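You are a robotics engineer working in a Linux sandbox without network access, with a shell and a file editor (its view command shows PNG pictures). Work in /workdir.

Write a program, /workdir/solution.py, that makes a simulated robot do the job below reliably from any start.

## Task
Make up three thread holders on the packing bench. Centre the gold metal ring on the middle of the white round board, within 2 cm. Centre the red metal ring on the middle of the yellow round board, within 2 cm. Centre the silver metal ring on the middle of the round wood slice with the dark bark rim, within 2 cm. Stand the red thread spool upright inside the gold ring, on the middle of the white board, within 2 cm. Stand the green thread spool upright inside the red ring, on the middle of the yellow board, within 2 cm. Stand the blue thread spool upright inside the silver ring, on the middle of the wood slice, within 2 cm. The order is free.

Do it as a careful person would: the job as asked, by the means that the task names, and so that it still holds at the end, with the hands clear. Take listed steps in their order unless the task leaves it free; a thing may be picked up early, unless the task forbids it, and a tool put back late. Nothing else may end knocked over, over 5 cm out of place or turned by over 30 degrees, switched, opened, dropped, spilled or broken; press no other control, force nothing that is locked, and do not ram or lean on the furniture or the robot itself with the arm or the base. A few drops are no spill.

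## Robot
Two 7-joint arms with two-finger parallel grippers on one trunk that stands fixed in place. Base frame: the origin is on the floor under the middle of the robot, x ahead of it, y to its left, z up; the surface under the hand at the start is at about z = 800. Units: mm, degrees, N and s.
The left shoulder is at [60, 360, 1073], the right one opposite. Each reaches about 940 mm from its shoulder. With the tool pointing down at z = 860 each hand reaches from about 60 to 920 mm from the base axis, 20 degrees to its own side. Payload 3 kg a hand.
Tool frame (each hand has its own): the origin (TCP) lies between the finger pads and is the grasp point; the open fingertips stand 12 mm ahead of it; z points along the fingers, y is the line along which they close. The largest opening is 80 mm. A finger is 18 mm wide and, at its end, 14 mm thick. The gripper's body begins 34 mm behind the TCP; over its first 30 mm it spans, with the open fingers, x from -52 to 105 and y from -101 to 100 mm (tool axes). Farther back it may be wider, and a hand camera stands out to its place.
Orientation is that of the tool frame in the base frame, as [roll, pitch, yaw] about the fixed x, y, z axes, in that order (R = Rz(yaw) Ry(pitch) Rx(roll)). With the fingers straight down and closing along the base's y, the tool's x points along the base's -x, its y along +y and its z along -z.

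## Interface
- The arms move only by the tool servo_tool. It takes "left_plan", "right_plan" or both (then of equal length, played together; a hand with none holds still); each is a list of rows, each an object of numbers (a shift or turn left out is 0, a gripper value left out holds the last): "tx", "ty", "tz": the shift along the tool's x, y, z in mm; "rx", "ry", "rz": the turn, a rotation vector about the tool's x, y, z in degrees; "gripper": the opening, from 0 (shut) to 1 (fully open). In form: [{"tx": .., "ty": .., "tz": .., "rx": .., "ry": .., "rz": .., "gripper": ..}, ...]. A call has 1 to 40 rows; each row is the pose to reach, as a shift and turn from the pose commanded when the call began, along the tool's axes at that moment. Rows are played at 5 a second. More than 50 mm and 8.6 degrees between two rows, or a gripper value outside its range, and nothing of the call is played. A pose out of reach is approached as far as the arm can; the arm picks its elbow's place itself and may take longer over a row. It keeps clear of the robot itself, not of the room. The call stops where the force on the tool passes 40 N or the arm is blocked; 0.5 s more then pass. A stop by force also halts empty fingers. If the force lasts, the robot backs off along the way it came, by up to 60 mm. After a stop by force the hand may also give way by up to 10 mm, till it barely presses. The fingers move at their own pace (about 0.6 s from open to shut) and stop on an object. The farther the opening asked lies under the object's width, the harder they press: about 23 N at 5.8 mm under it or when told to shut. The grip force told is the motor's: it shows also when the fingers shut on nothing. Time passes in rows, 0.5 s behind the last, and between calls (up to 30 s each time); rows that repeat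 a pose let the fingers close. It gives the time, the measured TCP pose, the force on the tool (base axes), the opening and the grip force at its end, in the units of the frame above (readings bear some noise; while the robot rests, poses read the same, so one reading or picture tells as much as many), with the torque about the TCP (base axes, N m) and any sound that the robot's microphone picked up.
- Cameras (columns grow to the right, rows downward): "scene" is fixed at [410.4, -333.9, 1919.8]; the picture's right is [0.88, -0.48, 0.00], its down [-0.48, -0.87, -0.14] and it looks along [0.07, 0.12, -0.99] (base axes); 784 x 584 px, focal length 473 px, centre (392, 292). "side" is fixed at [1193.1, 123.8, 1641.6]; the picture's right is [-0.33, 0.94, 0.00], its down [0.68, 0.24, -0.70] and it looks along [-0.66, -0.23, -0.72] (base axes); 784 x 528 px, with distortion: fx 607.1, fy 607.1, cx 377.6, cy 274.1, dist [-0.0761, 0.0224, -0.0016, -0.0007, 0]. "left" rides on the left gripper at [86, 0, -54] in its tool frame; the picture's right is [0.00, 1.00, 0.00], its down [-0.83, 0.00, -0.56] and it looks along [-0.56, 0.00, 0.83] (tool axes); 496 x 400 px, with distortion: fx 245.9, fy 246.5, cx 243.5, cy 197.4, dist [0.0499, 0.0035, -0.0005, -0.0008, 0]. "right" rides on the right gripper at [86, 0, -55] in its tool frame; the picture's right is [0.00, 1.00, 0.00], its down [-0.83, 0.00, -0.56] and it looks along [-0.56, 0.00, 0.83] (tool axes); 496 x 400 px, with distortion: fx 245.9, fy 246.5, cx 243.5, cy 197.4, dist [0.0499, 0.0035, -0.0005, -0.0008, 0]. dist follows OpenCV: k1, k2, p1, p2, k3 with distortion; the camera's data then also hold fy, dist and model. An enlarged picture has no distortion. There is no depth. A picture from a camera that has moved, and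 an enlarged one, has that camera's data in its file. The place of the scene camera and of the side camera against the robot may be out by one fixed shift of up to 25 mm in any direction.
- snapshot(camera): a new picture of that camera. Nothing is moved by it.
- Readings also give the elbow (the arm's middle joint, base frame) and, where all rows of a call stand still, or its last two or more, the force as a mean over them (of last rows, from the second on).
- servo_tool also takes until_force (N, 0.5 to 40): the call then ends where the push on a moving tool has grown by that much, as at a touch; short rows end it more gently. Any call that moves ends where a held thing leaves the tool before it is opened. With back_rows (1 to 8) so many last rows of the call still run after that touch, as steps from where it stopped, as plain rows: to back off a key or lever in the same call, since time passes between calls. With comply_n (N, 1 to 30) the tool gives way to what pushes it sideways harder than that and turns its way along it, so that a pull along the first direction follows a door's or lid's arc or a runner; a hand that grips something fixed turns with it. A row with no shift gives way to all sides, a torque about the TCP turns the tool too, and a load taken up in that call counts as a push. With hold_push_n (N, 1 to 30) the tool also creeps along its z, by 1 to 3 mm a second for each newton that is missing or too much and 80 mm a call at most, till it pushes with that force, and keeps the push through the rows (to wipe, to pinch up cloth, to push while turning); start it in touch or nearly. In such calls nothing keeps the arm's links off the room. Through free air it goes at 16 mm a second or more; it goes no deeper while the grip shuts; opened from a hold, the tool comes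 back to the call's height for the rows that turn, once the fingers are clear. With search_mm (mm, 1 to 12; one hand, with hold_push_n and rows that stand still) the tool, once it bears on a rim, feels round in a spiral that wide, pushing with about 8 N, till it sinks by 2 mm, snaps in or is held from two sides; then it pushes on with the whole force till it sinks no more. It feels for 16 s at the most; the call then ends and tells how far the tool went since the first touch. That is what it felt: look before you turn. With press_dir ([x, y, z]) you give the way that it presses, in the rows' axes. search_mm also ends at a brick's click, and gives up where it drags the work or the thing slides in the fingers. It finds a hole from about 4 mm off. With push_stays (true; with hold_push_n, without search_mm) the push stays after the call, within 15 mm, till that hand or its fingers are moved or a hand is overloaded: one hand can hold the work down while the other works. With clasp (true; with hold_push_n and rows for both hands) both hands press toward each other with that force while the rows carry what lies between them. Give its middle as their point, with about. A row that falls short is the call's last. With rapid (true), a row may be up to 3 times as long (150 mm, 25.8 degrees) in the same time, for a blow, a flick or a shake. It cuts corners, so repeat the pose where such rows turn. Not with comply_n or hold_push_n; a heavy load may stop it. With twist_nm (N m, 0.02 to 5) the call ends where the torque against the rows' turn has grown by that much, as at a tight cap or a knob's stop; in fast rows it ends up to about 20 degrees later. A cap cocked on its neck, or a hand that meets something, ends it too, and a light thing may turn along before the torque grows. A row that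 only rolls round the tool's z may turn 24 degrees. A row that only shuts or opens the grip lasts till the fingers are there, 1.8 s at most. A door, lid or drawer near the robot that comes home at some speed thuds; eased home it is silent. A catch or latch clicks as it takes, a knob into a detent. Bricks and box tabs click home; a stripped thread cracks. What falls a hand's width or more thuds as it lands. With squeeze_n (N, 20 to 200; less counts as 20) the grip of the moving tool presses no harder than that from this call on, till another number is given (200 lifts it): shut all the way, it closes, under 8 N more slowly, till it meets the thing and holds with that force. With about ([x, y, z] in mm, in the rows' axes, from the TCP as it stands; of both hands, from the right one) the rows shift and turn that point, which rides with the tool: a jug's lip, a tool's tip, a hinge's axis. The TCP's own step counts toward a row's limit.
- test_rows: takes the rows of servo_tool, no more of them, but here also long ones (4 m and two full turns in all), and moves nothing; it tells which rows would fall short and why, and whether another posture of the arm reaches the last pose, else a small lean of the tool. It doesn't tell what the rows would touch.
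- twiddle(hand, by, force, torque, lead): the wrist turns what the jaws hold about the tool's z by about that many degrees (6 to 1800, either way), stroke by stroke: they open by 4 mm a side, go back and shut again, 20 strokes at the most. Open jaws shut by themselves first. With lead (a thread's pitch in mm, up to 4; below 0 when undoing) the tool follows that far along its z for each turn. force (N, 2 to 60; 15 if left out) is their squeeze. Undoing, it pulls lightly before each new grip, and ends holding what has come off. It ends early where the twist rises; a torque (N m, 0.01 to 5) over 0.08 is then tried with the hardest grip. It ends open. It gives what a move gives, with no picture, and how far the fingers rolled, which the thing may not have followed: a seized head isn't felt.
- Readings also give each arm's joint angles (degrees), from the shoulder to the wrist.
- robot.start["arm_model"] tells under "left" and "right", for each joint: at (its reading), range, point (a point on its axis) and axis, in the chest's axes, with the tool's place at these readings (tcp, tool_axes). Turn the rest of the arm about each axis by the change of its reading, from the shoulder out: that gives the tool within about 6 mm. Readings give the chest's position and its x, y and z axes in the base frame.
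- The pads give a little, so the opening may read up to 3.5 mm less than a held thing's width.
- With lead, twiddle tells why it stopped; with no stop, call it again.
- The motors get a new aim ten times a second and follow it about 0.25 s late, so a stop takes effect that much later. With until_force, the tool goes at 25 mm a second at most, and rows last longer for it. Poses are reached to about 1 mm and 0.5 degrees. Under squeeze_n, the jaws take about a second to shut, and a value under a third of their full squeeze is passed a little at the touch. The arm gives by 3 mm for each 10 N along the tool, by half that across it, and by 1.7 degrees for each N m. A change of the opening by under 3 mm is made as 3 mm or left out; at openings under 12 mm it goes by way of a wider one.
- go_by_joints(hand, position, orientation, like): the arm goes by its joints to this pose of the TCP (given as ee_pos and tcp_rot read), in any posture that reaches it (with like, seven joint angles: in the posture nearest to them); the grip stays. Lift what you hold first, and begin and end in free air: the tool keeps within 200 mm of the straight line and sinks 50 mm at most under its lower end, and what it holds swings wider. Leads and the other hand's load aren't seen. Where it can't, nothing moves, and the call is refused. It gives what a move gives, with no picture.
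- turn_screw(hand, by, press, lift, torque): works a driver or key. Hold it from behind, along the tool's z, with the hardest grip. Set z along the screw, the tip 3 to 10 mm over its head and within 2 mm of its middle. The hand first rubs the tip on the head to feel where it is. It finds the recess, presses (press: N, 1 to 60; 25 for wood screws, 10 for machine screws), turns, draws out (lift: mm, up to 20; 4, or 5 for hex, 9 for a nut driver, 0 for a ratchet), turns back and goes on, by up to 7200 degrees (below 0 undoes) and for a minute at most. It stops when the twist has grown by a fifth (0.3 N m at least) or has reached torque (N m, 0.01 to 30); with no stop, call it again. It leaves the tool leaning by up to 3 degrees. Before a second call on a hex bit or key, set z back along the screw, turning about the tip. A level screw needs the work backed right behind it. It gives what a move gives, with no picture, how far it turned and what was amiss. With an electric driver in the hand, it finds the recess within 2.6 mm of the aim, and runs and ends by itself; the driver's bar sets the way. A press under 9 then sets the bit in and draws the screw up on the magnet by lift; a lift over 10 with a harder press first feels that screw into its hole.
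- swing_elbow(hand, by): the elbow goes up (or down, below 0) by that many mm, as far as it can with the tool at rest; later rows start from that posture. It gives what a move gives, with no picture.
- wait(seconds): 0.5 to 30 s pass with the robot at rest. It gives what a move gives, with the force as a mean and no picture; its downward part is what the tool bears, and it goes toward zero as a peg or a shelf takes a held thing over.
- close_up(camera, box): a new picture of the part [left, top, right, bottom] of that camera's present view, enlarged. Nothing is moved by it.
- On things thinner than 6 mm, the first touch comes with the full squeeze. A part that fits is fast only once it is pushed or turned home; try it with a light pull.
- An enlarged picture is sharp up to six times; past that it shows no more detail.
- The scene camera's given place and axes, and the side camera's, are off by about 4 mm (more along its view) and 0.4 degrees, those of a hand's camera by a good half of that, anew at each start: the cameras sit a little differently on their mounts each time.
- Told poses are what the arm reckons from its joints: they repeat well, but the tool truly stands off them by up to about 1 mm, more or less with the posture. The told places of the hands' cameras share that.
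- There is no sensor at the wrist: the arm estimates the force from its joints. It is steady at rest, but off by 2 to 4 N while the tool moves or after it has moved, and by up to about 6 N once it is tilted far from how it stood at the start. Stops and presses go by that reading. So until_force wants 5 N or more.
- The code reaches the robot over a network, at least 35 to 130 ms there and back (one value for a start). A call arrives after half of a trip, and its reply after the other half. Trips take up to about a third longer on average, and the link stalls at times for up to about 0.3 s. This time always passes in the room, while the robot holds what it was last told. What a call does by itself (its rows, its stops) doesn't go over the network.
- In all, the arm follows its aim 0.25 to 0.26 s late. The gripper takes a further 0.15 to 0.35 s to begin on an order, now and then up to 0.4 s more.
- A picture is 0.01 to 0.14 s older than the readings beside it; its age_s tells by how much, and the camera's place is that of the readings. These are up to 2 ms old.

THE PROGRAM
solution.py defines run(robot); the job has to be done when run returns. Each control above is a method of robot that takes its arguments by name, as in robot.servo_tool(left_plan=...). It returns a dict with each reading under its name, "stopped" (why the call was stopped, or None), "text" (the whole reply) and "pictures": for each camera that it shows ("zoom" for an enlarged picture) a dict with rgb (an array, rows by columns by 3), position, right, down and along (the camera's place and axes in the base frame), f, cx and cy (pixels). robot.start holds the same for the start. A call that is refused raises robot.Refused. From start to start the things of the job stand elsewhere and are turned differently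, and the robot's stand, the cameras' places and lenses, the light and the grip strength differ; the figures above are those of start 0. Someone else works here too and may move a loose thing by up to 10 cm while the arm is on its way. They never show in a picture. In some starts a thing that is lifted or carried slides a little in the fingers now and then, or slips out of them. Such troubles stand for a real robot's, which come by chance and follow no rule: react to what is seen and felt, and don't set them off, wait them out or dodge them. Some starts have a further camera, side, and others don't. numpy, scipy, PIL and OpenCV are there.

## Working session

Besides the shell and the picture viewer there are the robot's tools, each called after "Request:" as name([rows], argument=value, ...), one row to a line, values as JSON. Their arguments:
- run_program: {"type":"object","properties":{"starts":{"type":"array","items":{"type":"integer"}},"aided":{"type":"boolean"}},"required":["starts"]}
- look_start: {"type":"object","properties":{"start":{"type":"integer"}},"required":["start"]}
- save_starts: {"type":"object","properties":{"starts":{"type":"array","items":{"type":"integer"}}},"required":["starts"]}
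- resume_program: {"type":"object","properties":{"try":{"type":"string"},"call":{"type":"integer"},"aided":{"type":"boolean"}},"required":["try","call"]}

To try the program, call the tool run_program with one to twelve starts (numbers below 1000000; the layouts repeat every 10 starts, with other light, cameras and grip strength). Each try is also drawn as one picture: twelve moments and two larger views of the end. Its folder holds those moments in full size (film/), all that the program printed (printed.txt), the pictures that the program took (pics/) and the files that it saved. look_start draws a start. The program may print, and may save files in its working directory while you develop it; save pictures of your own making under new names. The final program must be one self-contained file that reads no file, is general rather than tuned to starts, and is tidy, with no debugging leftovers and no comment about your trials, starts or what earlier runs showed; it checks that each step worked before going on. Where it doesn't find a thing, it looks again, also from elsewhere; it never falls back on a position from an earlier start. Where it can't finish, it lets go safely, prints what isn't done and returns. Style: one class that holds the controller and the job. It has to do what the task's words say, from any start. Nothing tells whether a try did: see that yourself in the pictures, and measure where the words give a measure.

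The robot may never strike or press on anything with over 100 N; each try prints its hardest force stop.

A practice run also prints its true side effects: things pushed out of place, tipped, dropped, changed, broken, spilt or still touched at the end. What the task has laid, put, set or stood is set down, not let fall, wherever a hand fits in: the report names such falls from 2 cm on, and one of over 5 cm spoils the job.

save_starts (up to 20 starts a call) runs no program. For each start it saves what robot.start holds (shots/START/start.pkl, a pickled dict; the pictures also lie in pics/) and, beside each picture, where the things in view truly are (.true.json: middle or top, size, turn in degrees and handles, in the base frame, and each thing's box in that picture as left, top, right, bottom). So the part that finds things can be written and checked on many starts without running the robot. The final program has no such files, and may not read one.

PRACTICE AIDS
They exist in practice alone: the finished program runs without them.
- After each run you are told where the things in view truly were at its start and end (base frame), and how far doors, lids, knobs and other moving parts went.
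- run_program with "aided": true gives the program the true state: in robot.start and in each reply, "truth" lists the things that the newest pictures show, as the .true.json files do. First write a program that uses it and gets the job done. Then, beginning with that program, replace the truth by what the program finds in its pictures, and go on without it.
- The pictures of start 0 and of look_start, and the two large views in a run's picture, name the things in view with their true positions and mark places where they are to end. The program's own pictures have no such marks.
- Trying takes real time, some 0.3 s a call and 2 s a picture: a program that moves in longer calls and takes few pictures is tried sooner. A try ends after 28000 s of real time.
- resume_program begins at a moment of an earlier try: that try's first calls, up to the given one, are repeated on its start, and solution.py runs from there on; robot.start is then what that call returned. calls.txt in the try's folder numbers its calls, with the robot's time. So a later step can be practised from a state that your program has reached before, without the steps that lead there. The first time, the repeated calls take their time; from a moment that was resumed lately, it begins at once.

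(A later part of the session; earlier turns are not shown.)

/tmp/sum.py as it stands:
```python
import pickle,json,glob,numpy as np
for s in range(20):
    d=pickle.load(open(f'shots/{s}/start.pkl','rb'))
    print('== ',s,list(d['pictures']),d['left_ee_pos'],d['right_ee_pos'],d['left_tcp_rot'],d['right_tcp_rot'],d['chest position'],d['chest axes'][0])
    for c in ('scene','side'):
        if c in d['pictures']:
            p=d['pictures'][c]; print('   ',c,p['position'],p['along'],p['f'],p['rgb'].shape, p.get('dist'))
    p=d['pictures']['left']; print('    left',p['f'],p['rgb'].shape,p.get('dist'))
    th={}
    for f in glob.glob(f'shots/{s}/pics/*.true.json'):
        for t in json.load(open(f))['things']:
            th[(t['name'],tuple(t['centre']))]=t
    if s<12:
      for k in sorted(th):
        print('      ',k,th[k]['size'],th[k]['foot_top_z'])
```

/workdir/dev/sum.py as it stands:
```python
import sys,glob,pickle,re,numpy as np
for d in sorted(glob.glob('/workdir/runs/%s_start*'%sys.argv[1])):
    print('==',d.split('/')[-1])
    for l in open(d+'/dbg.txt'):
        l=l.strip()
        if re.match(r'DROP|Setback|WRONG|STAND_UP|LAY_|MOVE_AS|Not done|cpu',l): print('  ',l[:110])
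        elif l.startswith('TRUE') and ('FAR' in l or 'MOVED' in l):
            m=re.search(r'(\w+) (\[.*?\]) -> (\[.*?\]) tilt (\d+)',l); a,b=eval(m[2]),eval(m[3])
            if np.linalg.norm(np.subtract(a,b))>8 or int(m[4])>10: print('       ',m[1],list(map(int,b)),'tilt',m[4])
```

```bash
cd /workdir && python3 dev/sum.py 021 | cut -c1-110 | grep -v "slipped\|cpu" | head -150; grep -n -A45 "DROP green spool" runs/021_start76/dbg.txt | cut -c1-170 | grep -v "ring \[\|board \[\|slice \["
```

```text
== 021_start70
   DROP gold ring at 54 from the middle [600. -47. 845.]
        coil [600, -66, 813] tilt 9
   DROP red ring at 50 from the middle [676. 194. 845.]
        coil [665, 205, 814] tilt 11
   DROP silver ring at 68 from the middle [ 595. -385.  849.]
        coil [593, -408, 808] tilt 0
   DROP red spool at 41 from the middle [635.  10. 882.]
        spool [645, 10, 829] tilt 0
   DROP green spool at 27 from the middle [688. 172. 882.]
        spool [672, 187, 829] tilt 0
   DROP blue spool at 71 from the middle [ 647. -268.  887.]
        spool [654, -259, 821] tilt 0
== 021_start71
   DROP gold ring at 26 from the middle [695. -94. 846.]
        coil [693, -113, 816] tilt 0
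   DROP red ring at 38 from the middle [620. 148. 845.]
   DROP silver ring at 54 from the middle [ 575. -351.  849.]
        coil [574, -358, 808] tilt 0
        slice [633, -246, 806] tilt 0
   DROP red spool at 54 from the middle [700. -17. 882.]
        spool [689, 29, 814] tilt 90
   DROP green spool at 42 from the middle [620. 151. 882.]
        spool [611, 202, 814] tilt 90
   DROP blue spool at 79 from the middle [ 691. -302.  880.]
        spool [695, -313, 821] tilt 0
   STAND_UP red spool
   LAY_IN_THE_OPEN red spool
   STAND_UP red spool
   STAND_UP green spool
== 021_start72
   DROP gold ring at 52 from the middle [600. -83. 845.]
        coil [607, -116, 812] tilt 8
   DROP red ring at 40 from the middle [680. 180. 845.]
        coil [679, 202, 814] tilt 12
   DROP silver ring at 65 from the middle [ 645. -412.  850.]
        coil [645, -426, 808] tilt 0
   DROP red spool at 28 from the middle [610. -55. 884.]
        spool [650, -99, 814] tilt 90
   DROP green spool at 38 from the middle [655. 170. 882.]
        spool [641, 184, 829] tilt 0
   DROP blue spool at 28 from the middle [ 627. -327.  886.]
        spool [591, -301, 814] tilt 90
   STAND_UP red spool
   LAY_IN_THE_OPEN red spool
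   STAND_UP red spool
   STAND_UP blue spool
== 021_start73
   DROP gold ring at 41 from the middle [ 625. -141.  845.]
        coil [627, -218, 808] tilt 0
        board [689, -103, 804] tilt 0
   DROP red ring at 41 from the middle [600. 102. 846.]
   DROP silver ring at 28 from the middle [ 595. -397.  850.]
        coil [600, -420, 816] tilt 15
   MOVE_ASIDE red spool [688.9  63.7 825. ] right
   DROP red spool at 82 from the middle [695. -23. 875.]
        spool [694, -5, 821] tilt 0
   DROP green spool at 66 from the middle [650. 105. 882.]
        spool [662, 117, 821] tilt 0
   DROP blue spool at 54 from the middle [ 595. -315.  886.]
        spool [596, -295, 821] tilt 0
== 021_start74
   DROP gold ring at 39 from the middle [589. -94. 845.]
        coil [592, -104, 816] tilt 4
   DROP red ring at 68 from the middle [590. 162. 845.]
        coil [589, 181, 812] tilt 8
   DROP silver ring at 54 from the middle [ 601. -276.  849.]
        coil [610, -290, 814] tilt 12
   DROP red spool at 66 from the middle [ 630. -100.  882.]
        spool [658, -122, 814] tilt 90
   DROP green spool at 28 from the middle [611. 116. 883.]
        spool [636, 157, 819] tilt 103
   DROP blue spool at 74 from the middle [ 620. -285.  879.]
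        spool [630, -295, 821] tilt 0
   STAND_UP red spool
   LAY_IN_THE_OPEN red spool
   STAND_UP red spool
   STAND_UP green spool
   LAY_IN_THE_OPEN green spool
        spool [628, 210, 814] tilt 90
   STAND_UP green spool
== 021_start76
   DROP gold ring at 41 from the middle [645. -35. 867.]
        coil [656, -45, 815] tilt 15
   DROP red ring at 41 from the middle [640. 220. 845.]
        coil [631, 229, 815] tilt 14
   DROP silver ring at 42 from the middle [ 610. -285.  849.]
        coil [614, -304, 815] tilt 14
   DROP red spool at 42 from the middle [615.  35. 882.]
        spool [615, 48, 829] tilt 0
   DROP green spool at 13 from the middle [657. 198. 882.]
        spool [614, 263, 821] tilt 180
   DROP blue spool at 57 from the middle [ 610. -186.  886.]
        spool [610, -169, 821] tilt 0
== 021_start77
        coil [595, -222, 808] tilt 0
   Setback: the gold ring is not where it was
   DROP gold ring at 27 from the middle [ 647. -101.  845.]
        coil [604, -207, 808] tilt 0
   DROP red ring at 55 from the middle [575. 191. 846.]
        coil [575, 208, 813] tilt 10
   DROP silver ring at 41 from the middle [ 663. -517.  849.]
        coil [648, -528, 815] tilt 14
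   DROP red spool at 54 from the middle [ 686. -116.  883.]
        spool [717, -154, 814] tilt 90
   DROP green spool at 14 from the middle [586. 145. 882.]
        spool [572, 133, 829] tilt 67
   DROP blue spool at 41 from the middle [ 665. -460.  885.]
        spool [651, -445, 821] tilt 0
   STAND_UP red spool
   LAY_IN_THE_OPEN red spool
   STAND_UP red spool
   STAND_UP green spool
   LAY_IN_THE_OPEN green spool
        spool [690, 169, 814] tilt 90
   STAND_UP green spool
== 021_start79
   DROP gold ring at 51 from the middle [629. -14. 845.]
        coil [646, -31, 813] tilt 9
   DROP red ring at 54 from the middle [585. 283. 845.]
   DROP silver ring at 53 from the middle [ 587. -267.  849.]
   DROP red spool at 78 from the middle [662.  87. 877.]
        spool [674, 99, 821] tilt 0
   DROP green spool at 65 from the middle [634. 274. 882.]
        spool [646, 282, 821] tilt 0
   DROP blue spool at 56 from the middle [ 610. -225.  886.]
        spool [624, -224, 821] tilt 0
259:DROP green spool at 13 from the middle [657. 198. 882.]
260-  #181 t=282.1 l[30] [667.8 189.3 882.3] w0.0 Fz0.8 TEST: the held thing left the tool 
261-      TRUE thread spool [664.0, 471.0, 821.0] -> [614.0, 263.0, 821.0] tilt 180 FAR
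262-Setback: the green spool slipped out of the fingers
263-RECOVER
264-  #182 t=283.1 l[2] [667.9 189.9 925.4] w0.0 Fz2.0  
265-  #183 t=285.8 l[6] [ 540.    58.8 1079.9] w79.7 Fz0.6 r[6] [ 538.5 -580.7 1079.9] w79.7 Fz0.1  
266-  #186 t=288.7 l[6] [ 541.   269.5 1079.7] w79.7 Fz1.2 r[6] [ 540.7 -341.4 1079.8] w79.7 Fz-0.8  
267-  #189 t=291.6 l[6] [ 540.8  479.  1080.2] w79.7 Fz1.0 r[6] [ 539.7 -100.  1079.2] w79.7 Fz-0.4  
268-    survey edge [505. 505. 505. 505. 505.]
269-      blue spool [ 524.6 -108.   821. ] s0.76
270-      yellow spool [692.8 390.8 821. ] s0.72
277-      red spool [614.2  -6.8 829. ] s0.70
278-      green spool [615.2 264.4 821. ] s0.78
279-ADVANCE green spool
280-    plan_grasp (array([615., 264., 837.,   0.,   0.]), 29.6)
281-    plan_grasp (array([615., 264., 837.,   0.,   0.]), 29.6)
282-  #192 t=298.9 r[10] [ 451.1 -518.6 1081.9] w79.7 Fz-0.8  
283-  #193 t=301.7 l[7] [614.1 266.5 925.1] w49.6 Fz1.0  
284-    look #194 green spool [614.4 263.6 821. ] s0.87
285-    plan_grasp (array([614., 264., 837.,   0.,   0.]), 29.6)
286-  #195 t=303.1 l[2] [614.9 263.  876.9] w49.6 Fz1.9  
287-    look #196 green spool [615.1 263.1 821. ] s0.91
288-  #197 t=304.2 l[1] [614.8 263.1 877. ] w49.6 Fz0.3  
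289-  #198 t=306.6 l[9] [614.9 262.8 836.8] w49.6 Fz1.7  
290-  #200 t=308.4 l[3] [615.1 263.  836.9] w28.1 Fz1.7  
291-  #201 t=311.2 l[11] [666.2 188.7 881.5] w28.1 Fz-0.3  
292-      TRUE thread spool [614.0, 263.0, 821.0] -> [665.0, 189.0, 865.0] tilt 179 in-hand [ 1.2  0.2 16.5]
293-    measure_held (array([ 0.5, -0. , 15.9]), array([ 0.01, -0.  , -1.  ]))
295-  #203 t=312.6 l[1] [666.9 189.5 881.6] w28.1 Fz1.4  
296-  #204 t=316.8 l[18] [667.5 188.7 845.2] w28.1 Fz1.5 stopped in row 18 (left hand): the force on the tool changed by as much as  
297-      TRUE thread spool [665.0, 189.0, 865.0] -> [667.0, 189.0, 829.0] tilt 179 in-hand [ 0.6  0.4 16.2]
298-  #205 t=318.1 l[6] [667.5 188.7 845.2] w28.1 Fz1.6 stopped in row 4 (left hand): the force on the tool changed by as much as w 
299-  #206 t=319.3 l[3] [667.4 189.  845. ] w48.2 Fz0.0  
300-  #207 t=320.8 l[4] [667.1 189.  924.4] w48.2 Fz1.5  
302-ADVANCE blue spool
303-    plan_grasp (array([ 525., -108.,  837.,    0.,    0.]), 29.6)
304-    plan_grasp (array([ 525., -108.,  837.,    0.,    0.]), 29.6)
```

```bash
cd /workdir && cp core.py solution.py && cp core.py core_final1.py && python3 -c "import ast;ast.parse(open('solution.py').read())" && grep -n "truth\|open(\|pickle" solution.py
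```

```text
986:            self.lay_in_the_open(name)
995:    def lay_in_the_open(self, name):
```

Request:
run_program(starts=[100,101,102,103,104,105,106,107,108,109])

```text
start 100: the program ran to its end; ended at 203 s after 136 calls; force stops 0; side effects: none; picture: runs/022_start100/film.png
truly, at the start (base frame, mm): wire coil middle [626.0, -199.0, 808.0], turned -113.0 degrees; round board middle [594.0, 6.0, 804.0], turned 172.0 degrees; wire coil middle [641.0, 267.0, 808.0], turned 169.0 degrees; round board middle [704.0, 153.0, 804.0], turned 89.0 degrees; wire coil middle [548.0, -622.0, 808.0], turned 71.0 degrees; wood slice middle [594.0, -317.0, 806.0], turned 88.0 degrees; thread spool middle [708.0, 31.0, 821.0], turned -134.0 degrees; thread spool middle [591.0, 373.0, 821.0], turned 69.0 degrees; thread spool middle [701.0, -41.0, 821.0], turned 109.0 degrees; rubber stamp middle [810.0, -235.0, 835.0], turned -90.0 degrees; thread spool middle [690.0, 390.0, 821.0], turned 90.0 degrees; ink pad middle [810.0, -340.0, 807.0], turned 90.0 degrees; wooden plaque middle [810.0, -450.0, 806.0], turned -90.0 degrees; leather tag middle [820.0, 165.0, 802.0], turned -90.0 degrees; leather tag middle [820.0, 100.0, 802.0], turned -90.0 degrees; badge front middle [810.0, 290.0, 803.0], turned 90.0 degrees
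truly, at the end (base frame, mm): wire coil middle [592.0, 6.0, 816.0], turned -113.0 degrees; round board middle [594.0, 6.0, 804.0], turned 172.0 degrees; wire coil middle [708.0, 152.0, 816.0], turned 169.0 degrees; round board middle [704.0, 153.0, 804.0], turned 89.0 degrees; wire coil middle [594.0, -317.0, 820.0], turned 71.0 degrees; wood slice middle [594.0, -317.0, 806.0], turned 88.0 degrees; thread spool middle [591.0, 5.0, 829.0], turned -133.0 degrees; thread spool middle [709.0, 152.0, 829.0], turned 72.0 degrees; thread spool middle [595.0, -317.0, 833.0], turned 109.0 degrees; thread spool middle [690.0, 390.0, 821.0], turned 90.0 degrees; paint pot middle [810.0, 510.0, 818.0], turned 90.0 degrees
All three thread holders are made up.

start 101: the program ran to its end; ended at 212 s after 136 calls; force stops 0; side effects: none; picture: runs/022_start101/film.png
truly, at the start (base frame, mm): wire coil middle [676.0, -191.0, 808.0], turned 0.0 degrees; round board middle [695.0, -70.0, 804.0], turned -5.0 degrees; wire coil middle [646.0, 252.0, 808.0], turned -57.0 degrees; round board middle [618.0, 110.0, 804.0], turned -31.0 degrees; wire coil middle [711.0, -568.0, 808.0], turned -68.0 degrees; wood slice middle [570.0, -299.0, 806.0], turned -18.0 degrees; thread spool middle [746.0, 121.0, 821.0], turned 126.0 degrees; thread spool middle [574.0, 357.0, 821.0], turned 19.0 degrees; thread spool middle [700.0, -351.0, 821.0], turned -72.0 degrees; thread spool middle [690.0, 390.0, 821.0], turned 90.0 degrees; leather tag middle [820.0, 165.0, 802.0], turned -90.0 degrees; leather tag middle [820.0, 100.0, 802.0], turned -90.0 degrees; rubber stamp middle [810.0, -235.0, 835.0], turned -90.0 degrees; badge front middle [810.0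, 290.0, 803.0], turned 90.0 degrees; ink pad middle [810.0, -340.0, 807.0], turned 90.0 degrees; wooden plaque middle [810.0, -450.0, 806.0], turned -90.0 degrees
truly, at the end (base frame, mm): wire coil middle [695.0, -69.0, 816.0], turned 0.0 degrees; round board middle [695.0, -70.0, 804.0], turned -5.0 degrees; wire coil middle [617.0, 112.0, 816.0], turned -56.0 degrees; round board middle [618.0, 110.0, 804.0], turned -31.0 degrees; wire coil middle [571.0, -298.0, 820.0], turned -68.0 degrees; wood slice middle [570.0, -299.0, 806.0], turned -18.0 degrees; thread spool middle [694.0, -68.0, 829.0], turned 126.0 degrees; thread spool middle [619.0, 113.0, 829.0], turned 20.0 degrees; thread spool middle [570.0, -297.0, 833.0], turned -72.0 degrees; thread spool middle [690.0, 390.0, 821.0], turned 90.0 degrees; paint pot middle [810.0, 510.0, 818.0], turned 90.0 degrees; glue stick middle [810.0, -650.0, 844.0], turned -90.0 degrees
All three thread holders are made up.

start 102: the program ran to its end; ended at 199 s after 139 calls; force stops 0; side effects: none; picture: runs/022_start102/film.png
truly, at the start (base frame, mm): wire coil middle [620.0, -172.0, 808.0], turned 73.0 degrees; round board middle [591.0, -34.0, 804.0], turned -54.0 degrees; wire coil middle [605.0, 381.0, 808.0], turned 159.0 degrees; round board middle [678.0, 141.0, 804.0], turned 109.0 degrees; wire coil middle [605.0, -465.0, 808.0], turned 168.0 degrees; wood slice middle [646.0, -347.0, 806.0], turned 107.0 degrees; thread spool middle [730.0, -139.0, 821.0], turned -174.0 degrees; thread spool middle [539.0, 287.0, 821.0], turned -161.0 degrees; thread spool middle [543.0, -158.0, 821.0], turned 133.0 degrees; thread spool middle [690.0, 390.0, 821.0], turned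 90.0 degrees; leather tag middle [820.0, 165.0, 802.0], turned -90.0 degrees; badge front middle [810.0, 290.0, 803.0], turned 90.0 degrees; leather tag middle [820.0, 100.0, 802.0], turned -90.0 degrees; rubber stamp middle [810.0, -235.0, 835.0], turned -90.0 degrees; badge back middle [810.0, 360.0, 803.0], turned 90.0 degrees; ink pad middle [810.0, -340.0, 807.0], turned 90.0 degrees
truly, at the end (base frame, mm): wire coil middle [590.0, -35.0, 816.0], turned 76.0 degrees; round board middle [591.0, -34.0, 804.0], turned -54.0 degrees; wire coil middle [680.0, 142.0, 816.0], turned 158.0 degrees; round board middle [678.0, 141.0, 804.0], turned 109.0 degrees; wire coil middle [650.0, -345.0, 820.0], turned 168.0 degrees; wood slice middle [646.0, -347.0, 806.0], turned 107.0 degrees; thread spool middle [588.0, -35.0, 829.0], turned -174.0 degrees; thread spool middle [678.0, 143.0, 829.0], turned -160.0 degrees; thread spool middle [653.0, -343.0, 833.0], turned 134.0 degrees; thread spool middle [690.0, 390.0, 821.0], turned 90.0 degrees; paint pot middle [810.0, 510.0, 818.0], turned 90.0 degrees
Setback: the gold ring slipped out of the fingers
All three thread holders are made up.

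start 103: the program ran to its end; ended at 210 s after 136 calls; force stops 0; side effects: none; picture: runs/022_start103/film.png
truly, at the start (base frame, mm): wire coil middle [640.0, -246.0, 808.0], turned -113.0 degrees; round board middle [625.0, -100.0, 804.0], turned 90.0 degrees; wire coil middle [585.0, 329.0, 808.0], turned 72.0 degrees; round board middle [599.0, 62.0, 804.0], turned -142.0 degrees; wire coil middle [634.0, -643.0, 808.0], turned 169.0 degrees; wood slice middle [594.0, -368.0, 806.0], turned -35.0 degrees; thread spool middle [682.0, 232.0, 821.0], turned 174.0 degrees; thread spool middle [720.0, 138.0, 821.0], turned -147.0 degrees; thread spool middle [539.0, -192.0, 821.0], turned 105.0 degrees; thread spool middle [690.0, 340.0, 821.0], turned 90.0 degrees; badge front middle [810.0, 240.0, 803.0], turned 90.0 degrees; leather tag middle [820.0, 115.0, 802.0], turned -90.0 degrees; badge back middle [810.0, 310.0, 803.0], turned 90.0 degrees; ink pad middle [810.0, -390.0, 807.0], turned 90.0 degrees; rubber stamp middle [810.0, -285.0, 835.0], turned -90.0 degrees; leather tag middle [820.0, 50.0, 802.0], turned -90.0 degrees
truly, at the end (base frame, mm): wire coil middle [625.0, -101.0, 816.0], turned -114.0 degrees; round board middle [625.0, -100.0, 804.0], turned 90.0 degrees; wire coil middle [601.0, 61.0, 816.0], turned 72.0 degrees; round board middle [599.0, 62.0, 804.0], turned -142.0 degrees; wire coil middle [594.0, -369.0, 820.0], turned 168.0 degrees; wood slice middle [594.0, -368.0, 806.0], turned -35.0 degrees; thread spool middle [628.0, -101.0, 829.0], turned 174.0 degrees; thread spool middle [602.0, 61.0, 829.0], turned -146.0 degrees; thread spool middle [593.0, -368.0, 833.0], turned 105.0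 degrees; thread spool middle [690.0, 340.0, 821.0], turned 90.0 degrees; paint pot middle [810.0, 535.0, 818.0], turned 90.0 degrees
All three thread holders are made up.

start 104: the program ran to its end; ended at 208 s after 136 calls; force stops 0; side effects: none; picture: runs/022_start104/film.png
truly, at the start (base frame, mm): wire coil middle [683.0, -206.0, 808.0], turned -89.0 degrees; round board middle [582.0, -56.0, 804.0], turned -92.0 degrees; wire coil middle [641.0, 472.0, 808.0], turned 145.0 degrees; round board middle [591.0, 94.0, 804.0], turned -172.0 degrees; wire coil middle [702.0, -579.0, 808.0], turned 19.0 degrees; wood slice middle [563.0, -237.0, 806.0], turned 60.0 degrees; thread spool middle [708.0, -139.0, 821.0], turned 91.0 degrees; thread spool middle [658.0, 341.0, 821.0], turned -100.0 degrees; thread spool middle [714.0, -313.0, 821.0], turned -142.0 degrees; leather tag middle [820.0, 100.0, 802.0], turned -90.0 degrees; leather tag middle [820.0, 165.0, 802.0], turned -90.0 degrees; thread spool middle [690.0, 390.0, 821.0], turned 90.0 degrees; badge front middle [810.0, 290.0, 803.0], turned 90.0 degrees; badge back middle [810.0, 360.0, 803.0], turned 90.0 degrees; flat kit box middle [840.0, -90.0, 815.0], turned -90.0 degrees; ink pad middle [810.0, -340.0, 807.0], turned 90.0 degrees
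truly, at the end (base frame, mm): wire coil middle [581.0, -55.0, 816.0], turned -89.0 degrees; round board middle [582.0, -56.0, 804.0], turned -92.0 degrees; wire coil middle [590.0, 95.0, 816.0], turned 145.0 degrees; round board middle [591.0, 94.0, 804.0], turned -172.0 degrees; wire coil middle [563.0, -236.0, 820.0], turned 20.0 degrees; wood slice middle [563.0, -237.0, 806.0], turned 60.0 degrees; thread spool middle [583.0, -54.0, 829.0], turned 100.0 degrees; thread spool middle [589.0, 94.0, 829.0], turned -99.0 degrees; thread spool middle [565.0, -235.0, 833.0], turned -142.0 degrees; thread spool middle [690.0, 390.0, 821.0], turned 90.0 degrees; paint pot middle [810.0, 510.0, 818.0], turned 90.0 degrees; glue stick middle [810.0, -650.0, 844.0], turned -90.0 degrees
All three thread holders are made up.

start 105: the program ran to its end; ended at 250 s after 176 calls; force stops 0; side effects: none; picture: runs/022_start105/film.png
truly, at the start (base frame, mm): wire coil middle [534.0, -122.0, 808.0], turned -123.0 degrees; round board middle [625.0, 0.0, 804.0], turned 90.0 degrees; wire coil middle [610.0, 395.0, 808.0], turned 70.0 degrees; round board middle [577.0, 191.0, 804.0], turned 148.0 degrees; wire coil middle [627.0, -612.0, 808.0], turned 91.0 degrees; wood slice middle [636.0, -490.0, 806.0], turned 68.0 degrees; thread spool middle [726.0, 252.0, 821.0], turned 71.0 degrees; thread spool middle [716.0, 328.0, 821.0], turned 65.0 degrees; thread spool middle [741.0, -209.0, 821.0], turned 41.0 degrees; ink pad middle [810.0, -290.0, 807.0], turned 90.0 degrees; rubber stamp middle [810.0, -185.0, 835.0], turned -90.0 degrees; wooden plaque middle [810.0, -400.0, 806.0], turned -90.0 degrees; thread spool middle [690.0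, 440.0, 821.0], turned 90.0 degrees; leather tag middle [820.0, 150.0, 802.0], turned -90.0 degrees; leather tag middle [820.0, 215.0, 802.0], turned -90.0 degrees; badge front middle [810.0, 340.0, 803.0], turned 90.0 degrees
truly, at the end (base frame, mm): wire coil middle [624.0, -1.0, 816.0], turned -123.0 degrees; round board middle [625.0, 0.0, 804.0], turned 90.0 degrees; wire coil middle [576.0, 191.0, 816.0], turned 70.0 degrees; round board middle [577.0, 191.0, 804.0], turned 148.0 degrees; wire coil middle [636.0, -491.0, 820.0], turned 92.0 degrees; wood slice middle [636.0, -490.0, 806.0], turned 68.0 degrees; thread spool middle [623.0, -2.0, 829.0], turned 72.0 degrees; thread spool middle [578.0, 189.0, 829.0], turned 65.0 degrees; thread spool middle [635.0, -492.0, 833.0], turned 40.0 degrees; thread spool middle [690.0, 440.0, 821.0], turned 90.0 degrees; glue stick middle [810.0, -600.0, 844.0], turned -90.0 degrees; paint pot middle [810.0, 560.0, 818.0], turned 90.0 degrees
Setback: the silver ring slipped out of the fingers
Setback: the red spool slipped out of the fingers
All three thread holders are made up.

start 106: the program ran to its end; ended at 237 s after 151 calls; force stops 0; side effects: none; picture: runs/022_start106/film.png
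truly, at the start (base frame, mm): wire coil middle [719.0, -132.0, 808.0], turned 72.0 degrees; round board middle [618.0, -8.0, 804.0], turned -87.0 degrees; wire coil middle [573.0, 451.0, 808.0], turned -27.0 degrees; round board middle [669.0, 190.0, 804.0], turned -82.0 degrees; wire coil middle [627.0, -490.0, 808.0], turned 134.0 degrees; wood slice middle [611.0, -244.0, 806.0], turned -8.0 degrees; thread spool middle [532.0, 156.0, 821.0], turned 130.0 degrees; thread spool middle [664.0, 471.0, 821.0], turned 99.0 degrees; thread spool middle [526.0, -109.0, 821.0], turned -47.0 degrees; thread spool middle [690.0, 390.0, 821.0], turned 90.0 degrees; rubber stamp middle [810.0, -235.0, 835.0], turned -90.0 degrees; flat kit box middle [840.0, -90.0, 815.0], turned -90.0 degrees; badge front middle [810.0, 290.0, 803.0], turned 90.0 degrees; ink pad middle [810.0, -340.0, 807.0], turned 90.0 degrees; badge back middle [810.0, 360.0, 803.0], turned 90.0 degrees
truly, at the end (base frame, mm): wire coil middle [617.0, -8.0, 816.0], turned 72.0 degrees; round board middle [618.0, -8.0, 804.0], turned -87.0 degrees; wire coil middle [667.0, 189.0, 816.0], turned -27.0 degrees; round board middle [669.0, 190.0, 804.0], turned -82.0 degrees; wire coil middle [613.0, -244.0, 820.0], turned 137.0 degrees; wood slice middle [611.0, -244.0, 806.0], turned -8.0 degrees; thread spool middle [617.0, -9.0, 829.0], turned 130.0 degrees; thread spool middle [666.0, 188.0, 829.0], turned 100.0 degrees; thread spool middle [612.0, -245.0, 833.0], turned -46.0 degrees; thread spool middle [690.0, 390.0, 821.0], turned 90.0 degrees; paint pot middle [810.0, 510.0, 818.0], turned 90.0 degrees; glue stick middle [810.0, -650.0, 844.0], turned -90.0 degrees
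Setback: the silver ring has moved
All three thread holders are made up.

start 107: the program ran to its end; ended at 260 s after 176 calls; force stops 0; side effects: none; picture: runs/022_start107/film.png
truly, at the start (base frame, mm): wire coil middle [677.0, -249.0, 808.0], turned -118.0 degrees; round board middle [650.0, -73.0, 804.0], turned -90.0 degrees; wire coil middle [568.0, 355.0, 808.0], turned -154.0 degrees; round board middle [576.0, 136.0, 804.0], turned -46.0 degrees; wire coil middle [538.0, -595.0, 808.0], turned 64.0 degrees; wood slice middle [692.0, -488.0, 806.0], turned 21.0 degrees; thread spool middle [716.0, -175.0, 821.0], turned -106.0 degrees; thread spool middle [716.0, 290.0, 821.0], turned -115.0 degrees; thread spool middle [543.0, -158.0, 821.0], turned -28.0 degrees; leather tag middle [820.0, 165.0, 802.0], turned -90.0 degrees; leather tag middle [820.0, 100.0, 802.0], turned -90.0 degrees; badge front middle [810.0, 290.0, 803.0], turned 90.0 degrees; thread spool middle [690.0, 390.0, 821.0], turned 90.0 degrees; badge back middle [810.0, 360.0, 803.0], turned 90.0 degrees; rubber stamp middle [810.0, -235.0, 835.0], turned -90.0 degrees; flat kit box middle [840.0, -90.0, 815.0], turned -90.0 degrees
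truly, at the end (base frame, mm): wire coil middle [650.0, -74.0, 816.0], turned -121.0 degrees; round board middle [650.0, -73.0, 804.0], turned -90.0 degrees; wire coil middle [577.0, 135.0, 816.0], turned -154.0 degrees; round board middle [576.0, 136.0, 804.0], turned -46.0 degrees; wire coil middle [693.0, -489.0, 820.0], turned 64.0 degrees; wood slice middle [692.0, -488.0, 806.0], turned 21.0 degrees; thread spool middle [649.0, -75.0, 829.0], turned -107.0 degrees; thread spool middle [575.0, 135.0, 829.0], turned -114.0 degrees; thread spool middle [692.0, -490.0, 833.0], turned -36.0 degrees; thread spool middle [690.0, 390.0, 821.0], turned 90.0 degrees; paint pot middle [810.0, 510.0, 818.0], turned 90.0 degrees; glue stick middle [810.0, -650.0, 844.0], turned -90.0 degrees
Setback: the blue spool slipped out of the fingers
Setback: the blue spool slipped out of the fingers
All three thread holders are made up.

start 108: the program ran to its end; ended at 209 s after 136 calls; force stops 0; side effects: none; picture: runs/022_start108/film.png
truly, at the start (base frame, mm): wire coil middle [604.0, -245.0, 808.0], turned 42.0 degrees; round board middle [573.0, -74.0, 804.0], turned -114.0 degrees; wire coil middle [524.0, 285.0, 808.0], turned 93.0 degrees; round board middle [662.0, 87.0, 804.0], turned 3.0 degrees; wire coil middle [687.0, -541.0, 808.0], turned -135.0 degrees; wood slice middle [647.0, -370.0, 806.0], turned -67.0 degrees; thread spool middle [731.0, 182.0, 821.0], turned -81.0 degrees; thread spool middle [731.0, 275.0, 821.0], turned -79.0 degrees; thread spool middle [730.0, -119.0, 821.0], turned -27.0 degrees; thread spool middle [690.0, 340.0, 821.0], turned 90.0 degrees; leather tag middle [820.0, 115.0, 802.0],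 turned -90.0 degrees; rubber stamp middle [810.0, -285.0, 835.0], turned -90.0 degrees; badge front middle [810.0, 240.0, 803.0], turned 90.0 degrees; leather tag middle [820.0, 50.0, 802.0], turned -90.0 degrees; badge back middle [810.0, 310.0, 803.0], turned 90.0 degrees; flat kit box middle [840.0, -140.0, 815.0], turned -90.0 degrees
truly, at the end (base frame, mm): wire coil middle [570.0, -75.0, 816.0], turned 42.0 degrees; round board middle [573.0, -74.0, 804.0], turned -114.0 degrees; wire coil middle [662.0, 87.0, 816.0], turned 93.0 degrees; round board middle [662.0, 87.0, 804.0], turned 3.0 degrees; wire coil middle [650.0, -371.0, 820.0], turned -135.0 degrees; wood slice middle [647.0, -370.0, 806.0], turned -67.0 degrees; thread spool middle [570.0, -75.0, 829.0], turned -81.0 degrees; thread spool middle [660.0, 88.0, 829.0], turned -79.0 degrees; thread spool middle [651.0, -372.0, 833.0], turned -28.0 degrees; thread spool middle [690.0, 340.0, 821.0], turned 90.0 degrees; paint pot middle [810.0, 535.0, 818.0], turned 90.0 degrees
All three thread holders are made up.

start 109: the program ran to its end; ended at 198 s after 136 calls; force stops 0; side effects: none; picture: runs/022_start109/film.png
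truly, at the start (base frame, mm): wire coil middle [655.0, -100.0, 808.0], turned 95.0 degrees; round board middle [610.0, 33.0, 804.0], turned -20.0 degrees; wire coil middle [559.0, 493.0, 808.0], turned -150.0 degrees; round board middle [588.0, 231.0, 804.0], turned -163.0 degrees; wire coil middle [611.0, -481.0, 808.0], turned 129.0 degrees; wood slice middle [555.0, -225.0, 806.0], turned 139.0 degrees; thread spool middle [752.0, 135.0, 821.0], turned 178.0 degrees; thread spool middle [745.0, 369.0, 821.0], turned 122.0 degrees; thread spool middle [738.0, -181.0, 821.0], turned -142.0 degrees; rubber stamp middle [810.0, -185.0, 835.0], turned -90.0 degrees; ink pad middle [810.0, -290.0, 807.0], turned 90.0 degrees; rubber stamp middle [895.0, -185.0, 835.0], turned -90.0 degrees; wooden plaque middle [810.0, -400.0, 806.0], turned -90.0 degrees; thread spool middle [690.0, 440.0, 821.0], turned 90.0 degrees; flat kit box middle [840.0, -40.0, 815.0], turned -90.0 degrees; acrylic bottle middle [920.0, -295.0, 849.0], turned -90.0 degrees
truly, at the end (base frame, mm): wire coil middle [606.0, 34.0, 816.0], turned 95.0 degrees; round board middle [610.0, 33.0, 804.0], turned -20.0 degrees; wire coil middle [590.0, 232.0, 816.0], turned -151.0 degrees; round board middle [588.0, 231.0, 804.0], turned -163.0 degrees; wire coil middle [557.0, -225.0, 820.0], turned 129.0 degrees; wood slice middle [555.0, -225.0, 806.0], turned 139.0 degrees; thread spool middle [608.0, 34.0, 829.0], turned 178.0 degrees; thread spool middle [589.0, 233.0, 829.0], turned 122.0 degrees; thread spool middle [556.0, -224.0, 833.0], turned -143.0 degrees; thread spool middle [690.0, 440.0, 821.0], turned 90.0 degrees; glue stick middle [810.0, -600.0, 844.0], turned -90.0 degrees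; paint pot middle [810.0, 560.0, 818.0], turned 90.0 degrees
All three thread holders are made up.
```

```bash
cd /workdir && ls runs/022_start105/pics | tail -4; python3 - <<'E'
import glob,cv2,numpy as np
rows=[]
for s in range(100,110):
    fs=sorted(glob.glob(f'/workdir/runs/022_start{s}/pics/*.png'))
    fs=[f for f in fs if f.endswith(('left.png','right.png'))][-3:]
    rows.append(np.vstack([cv2.resize(cv2.imread(f)[70:230,168:328],(130,130)) for f in fs]))
cv2.imwrite('/workdir/view/a.png',np.hstack(rows))
E
```

```text
201_left.json
201_left.png
204_right.json
204_right.png
```

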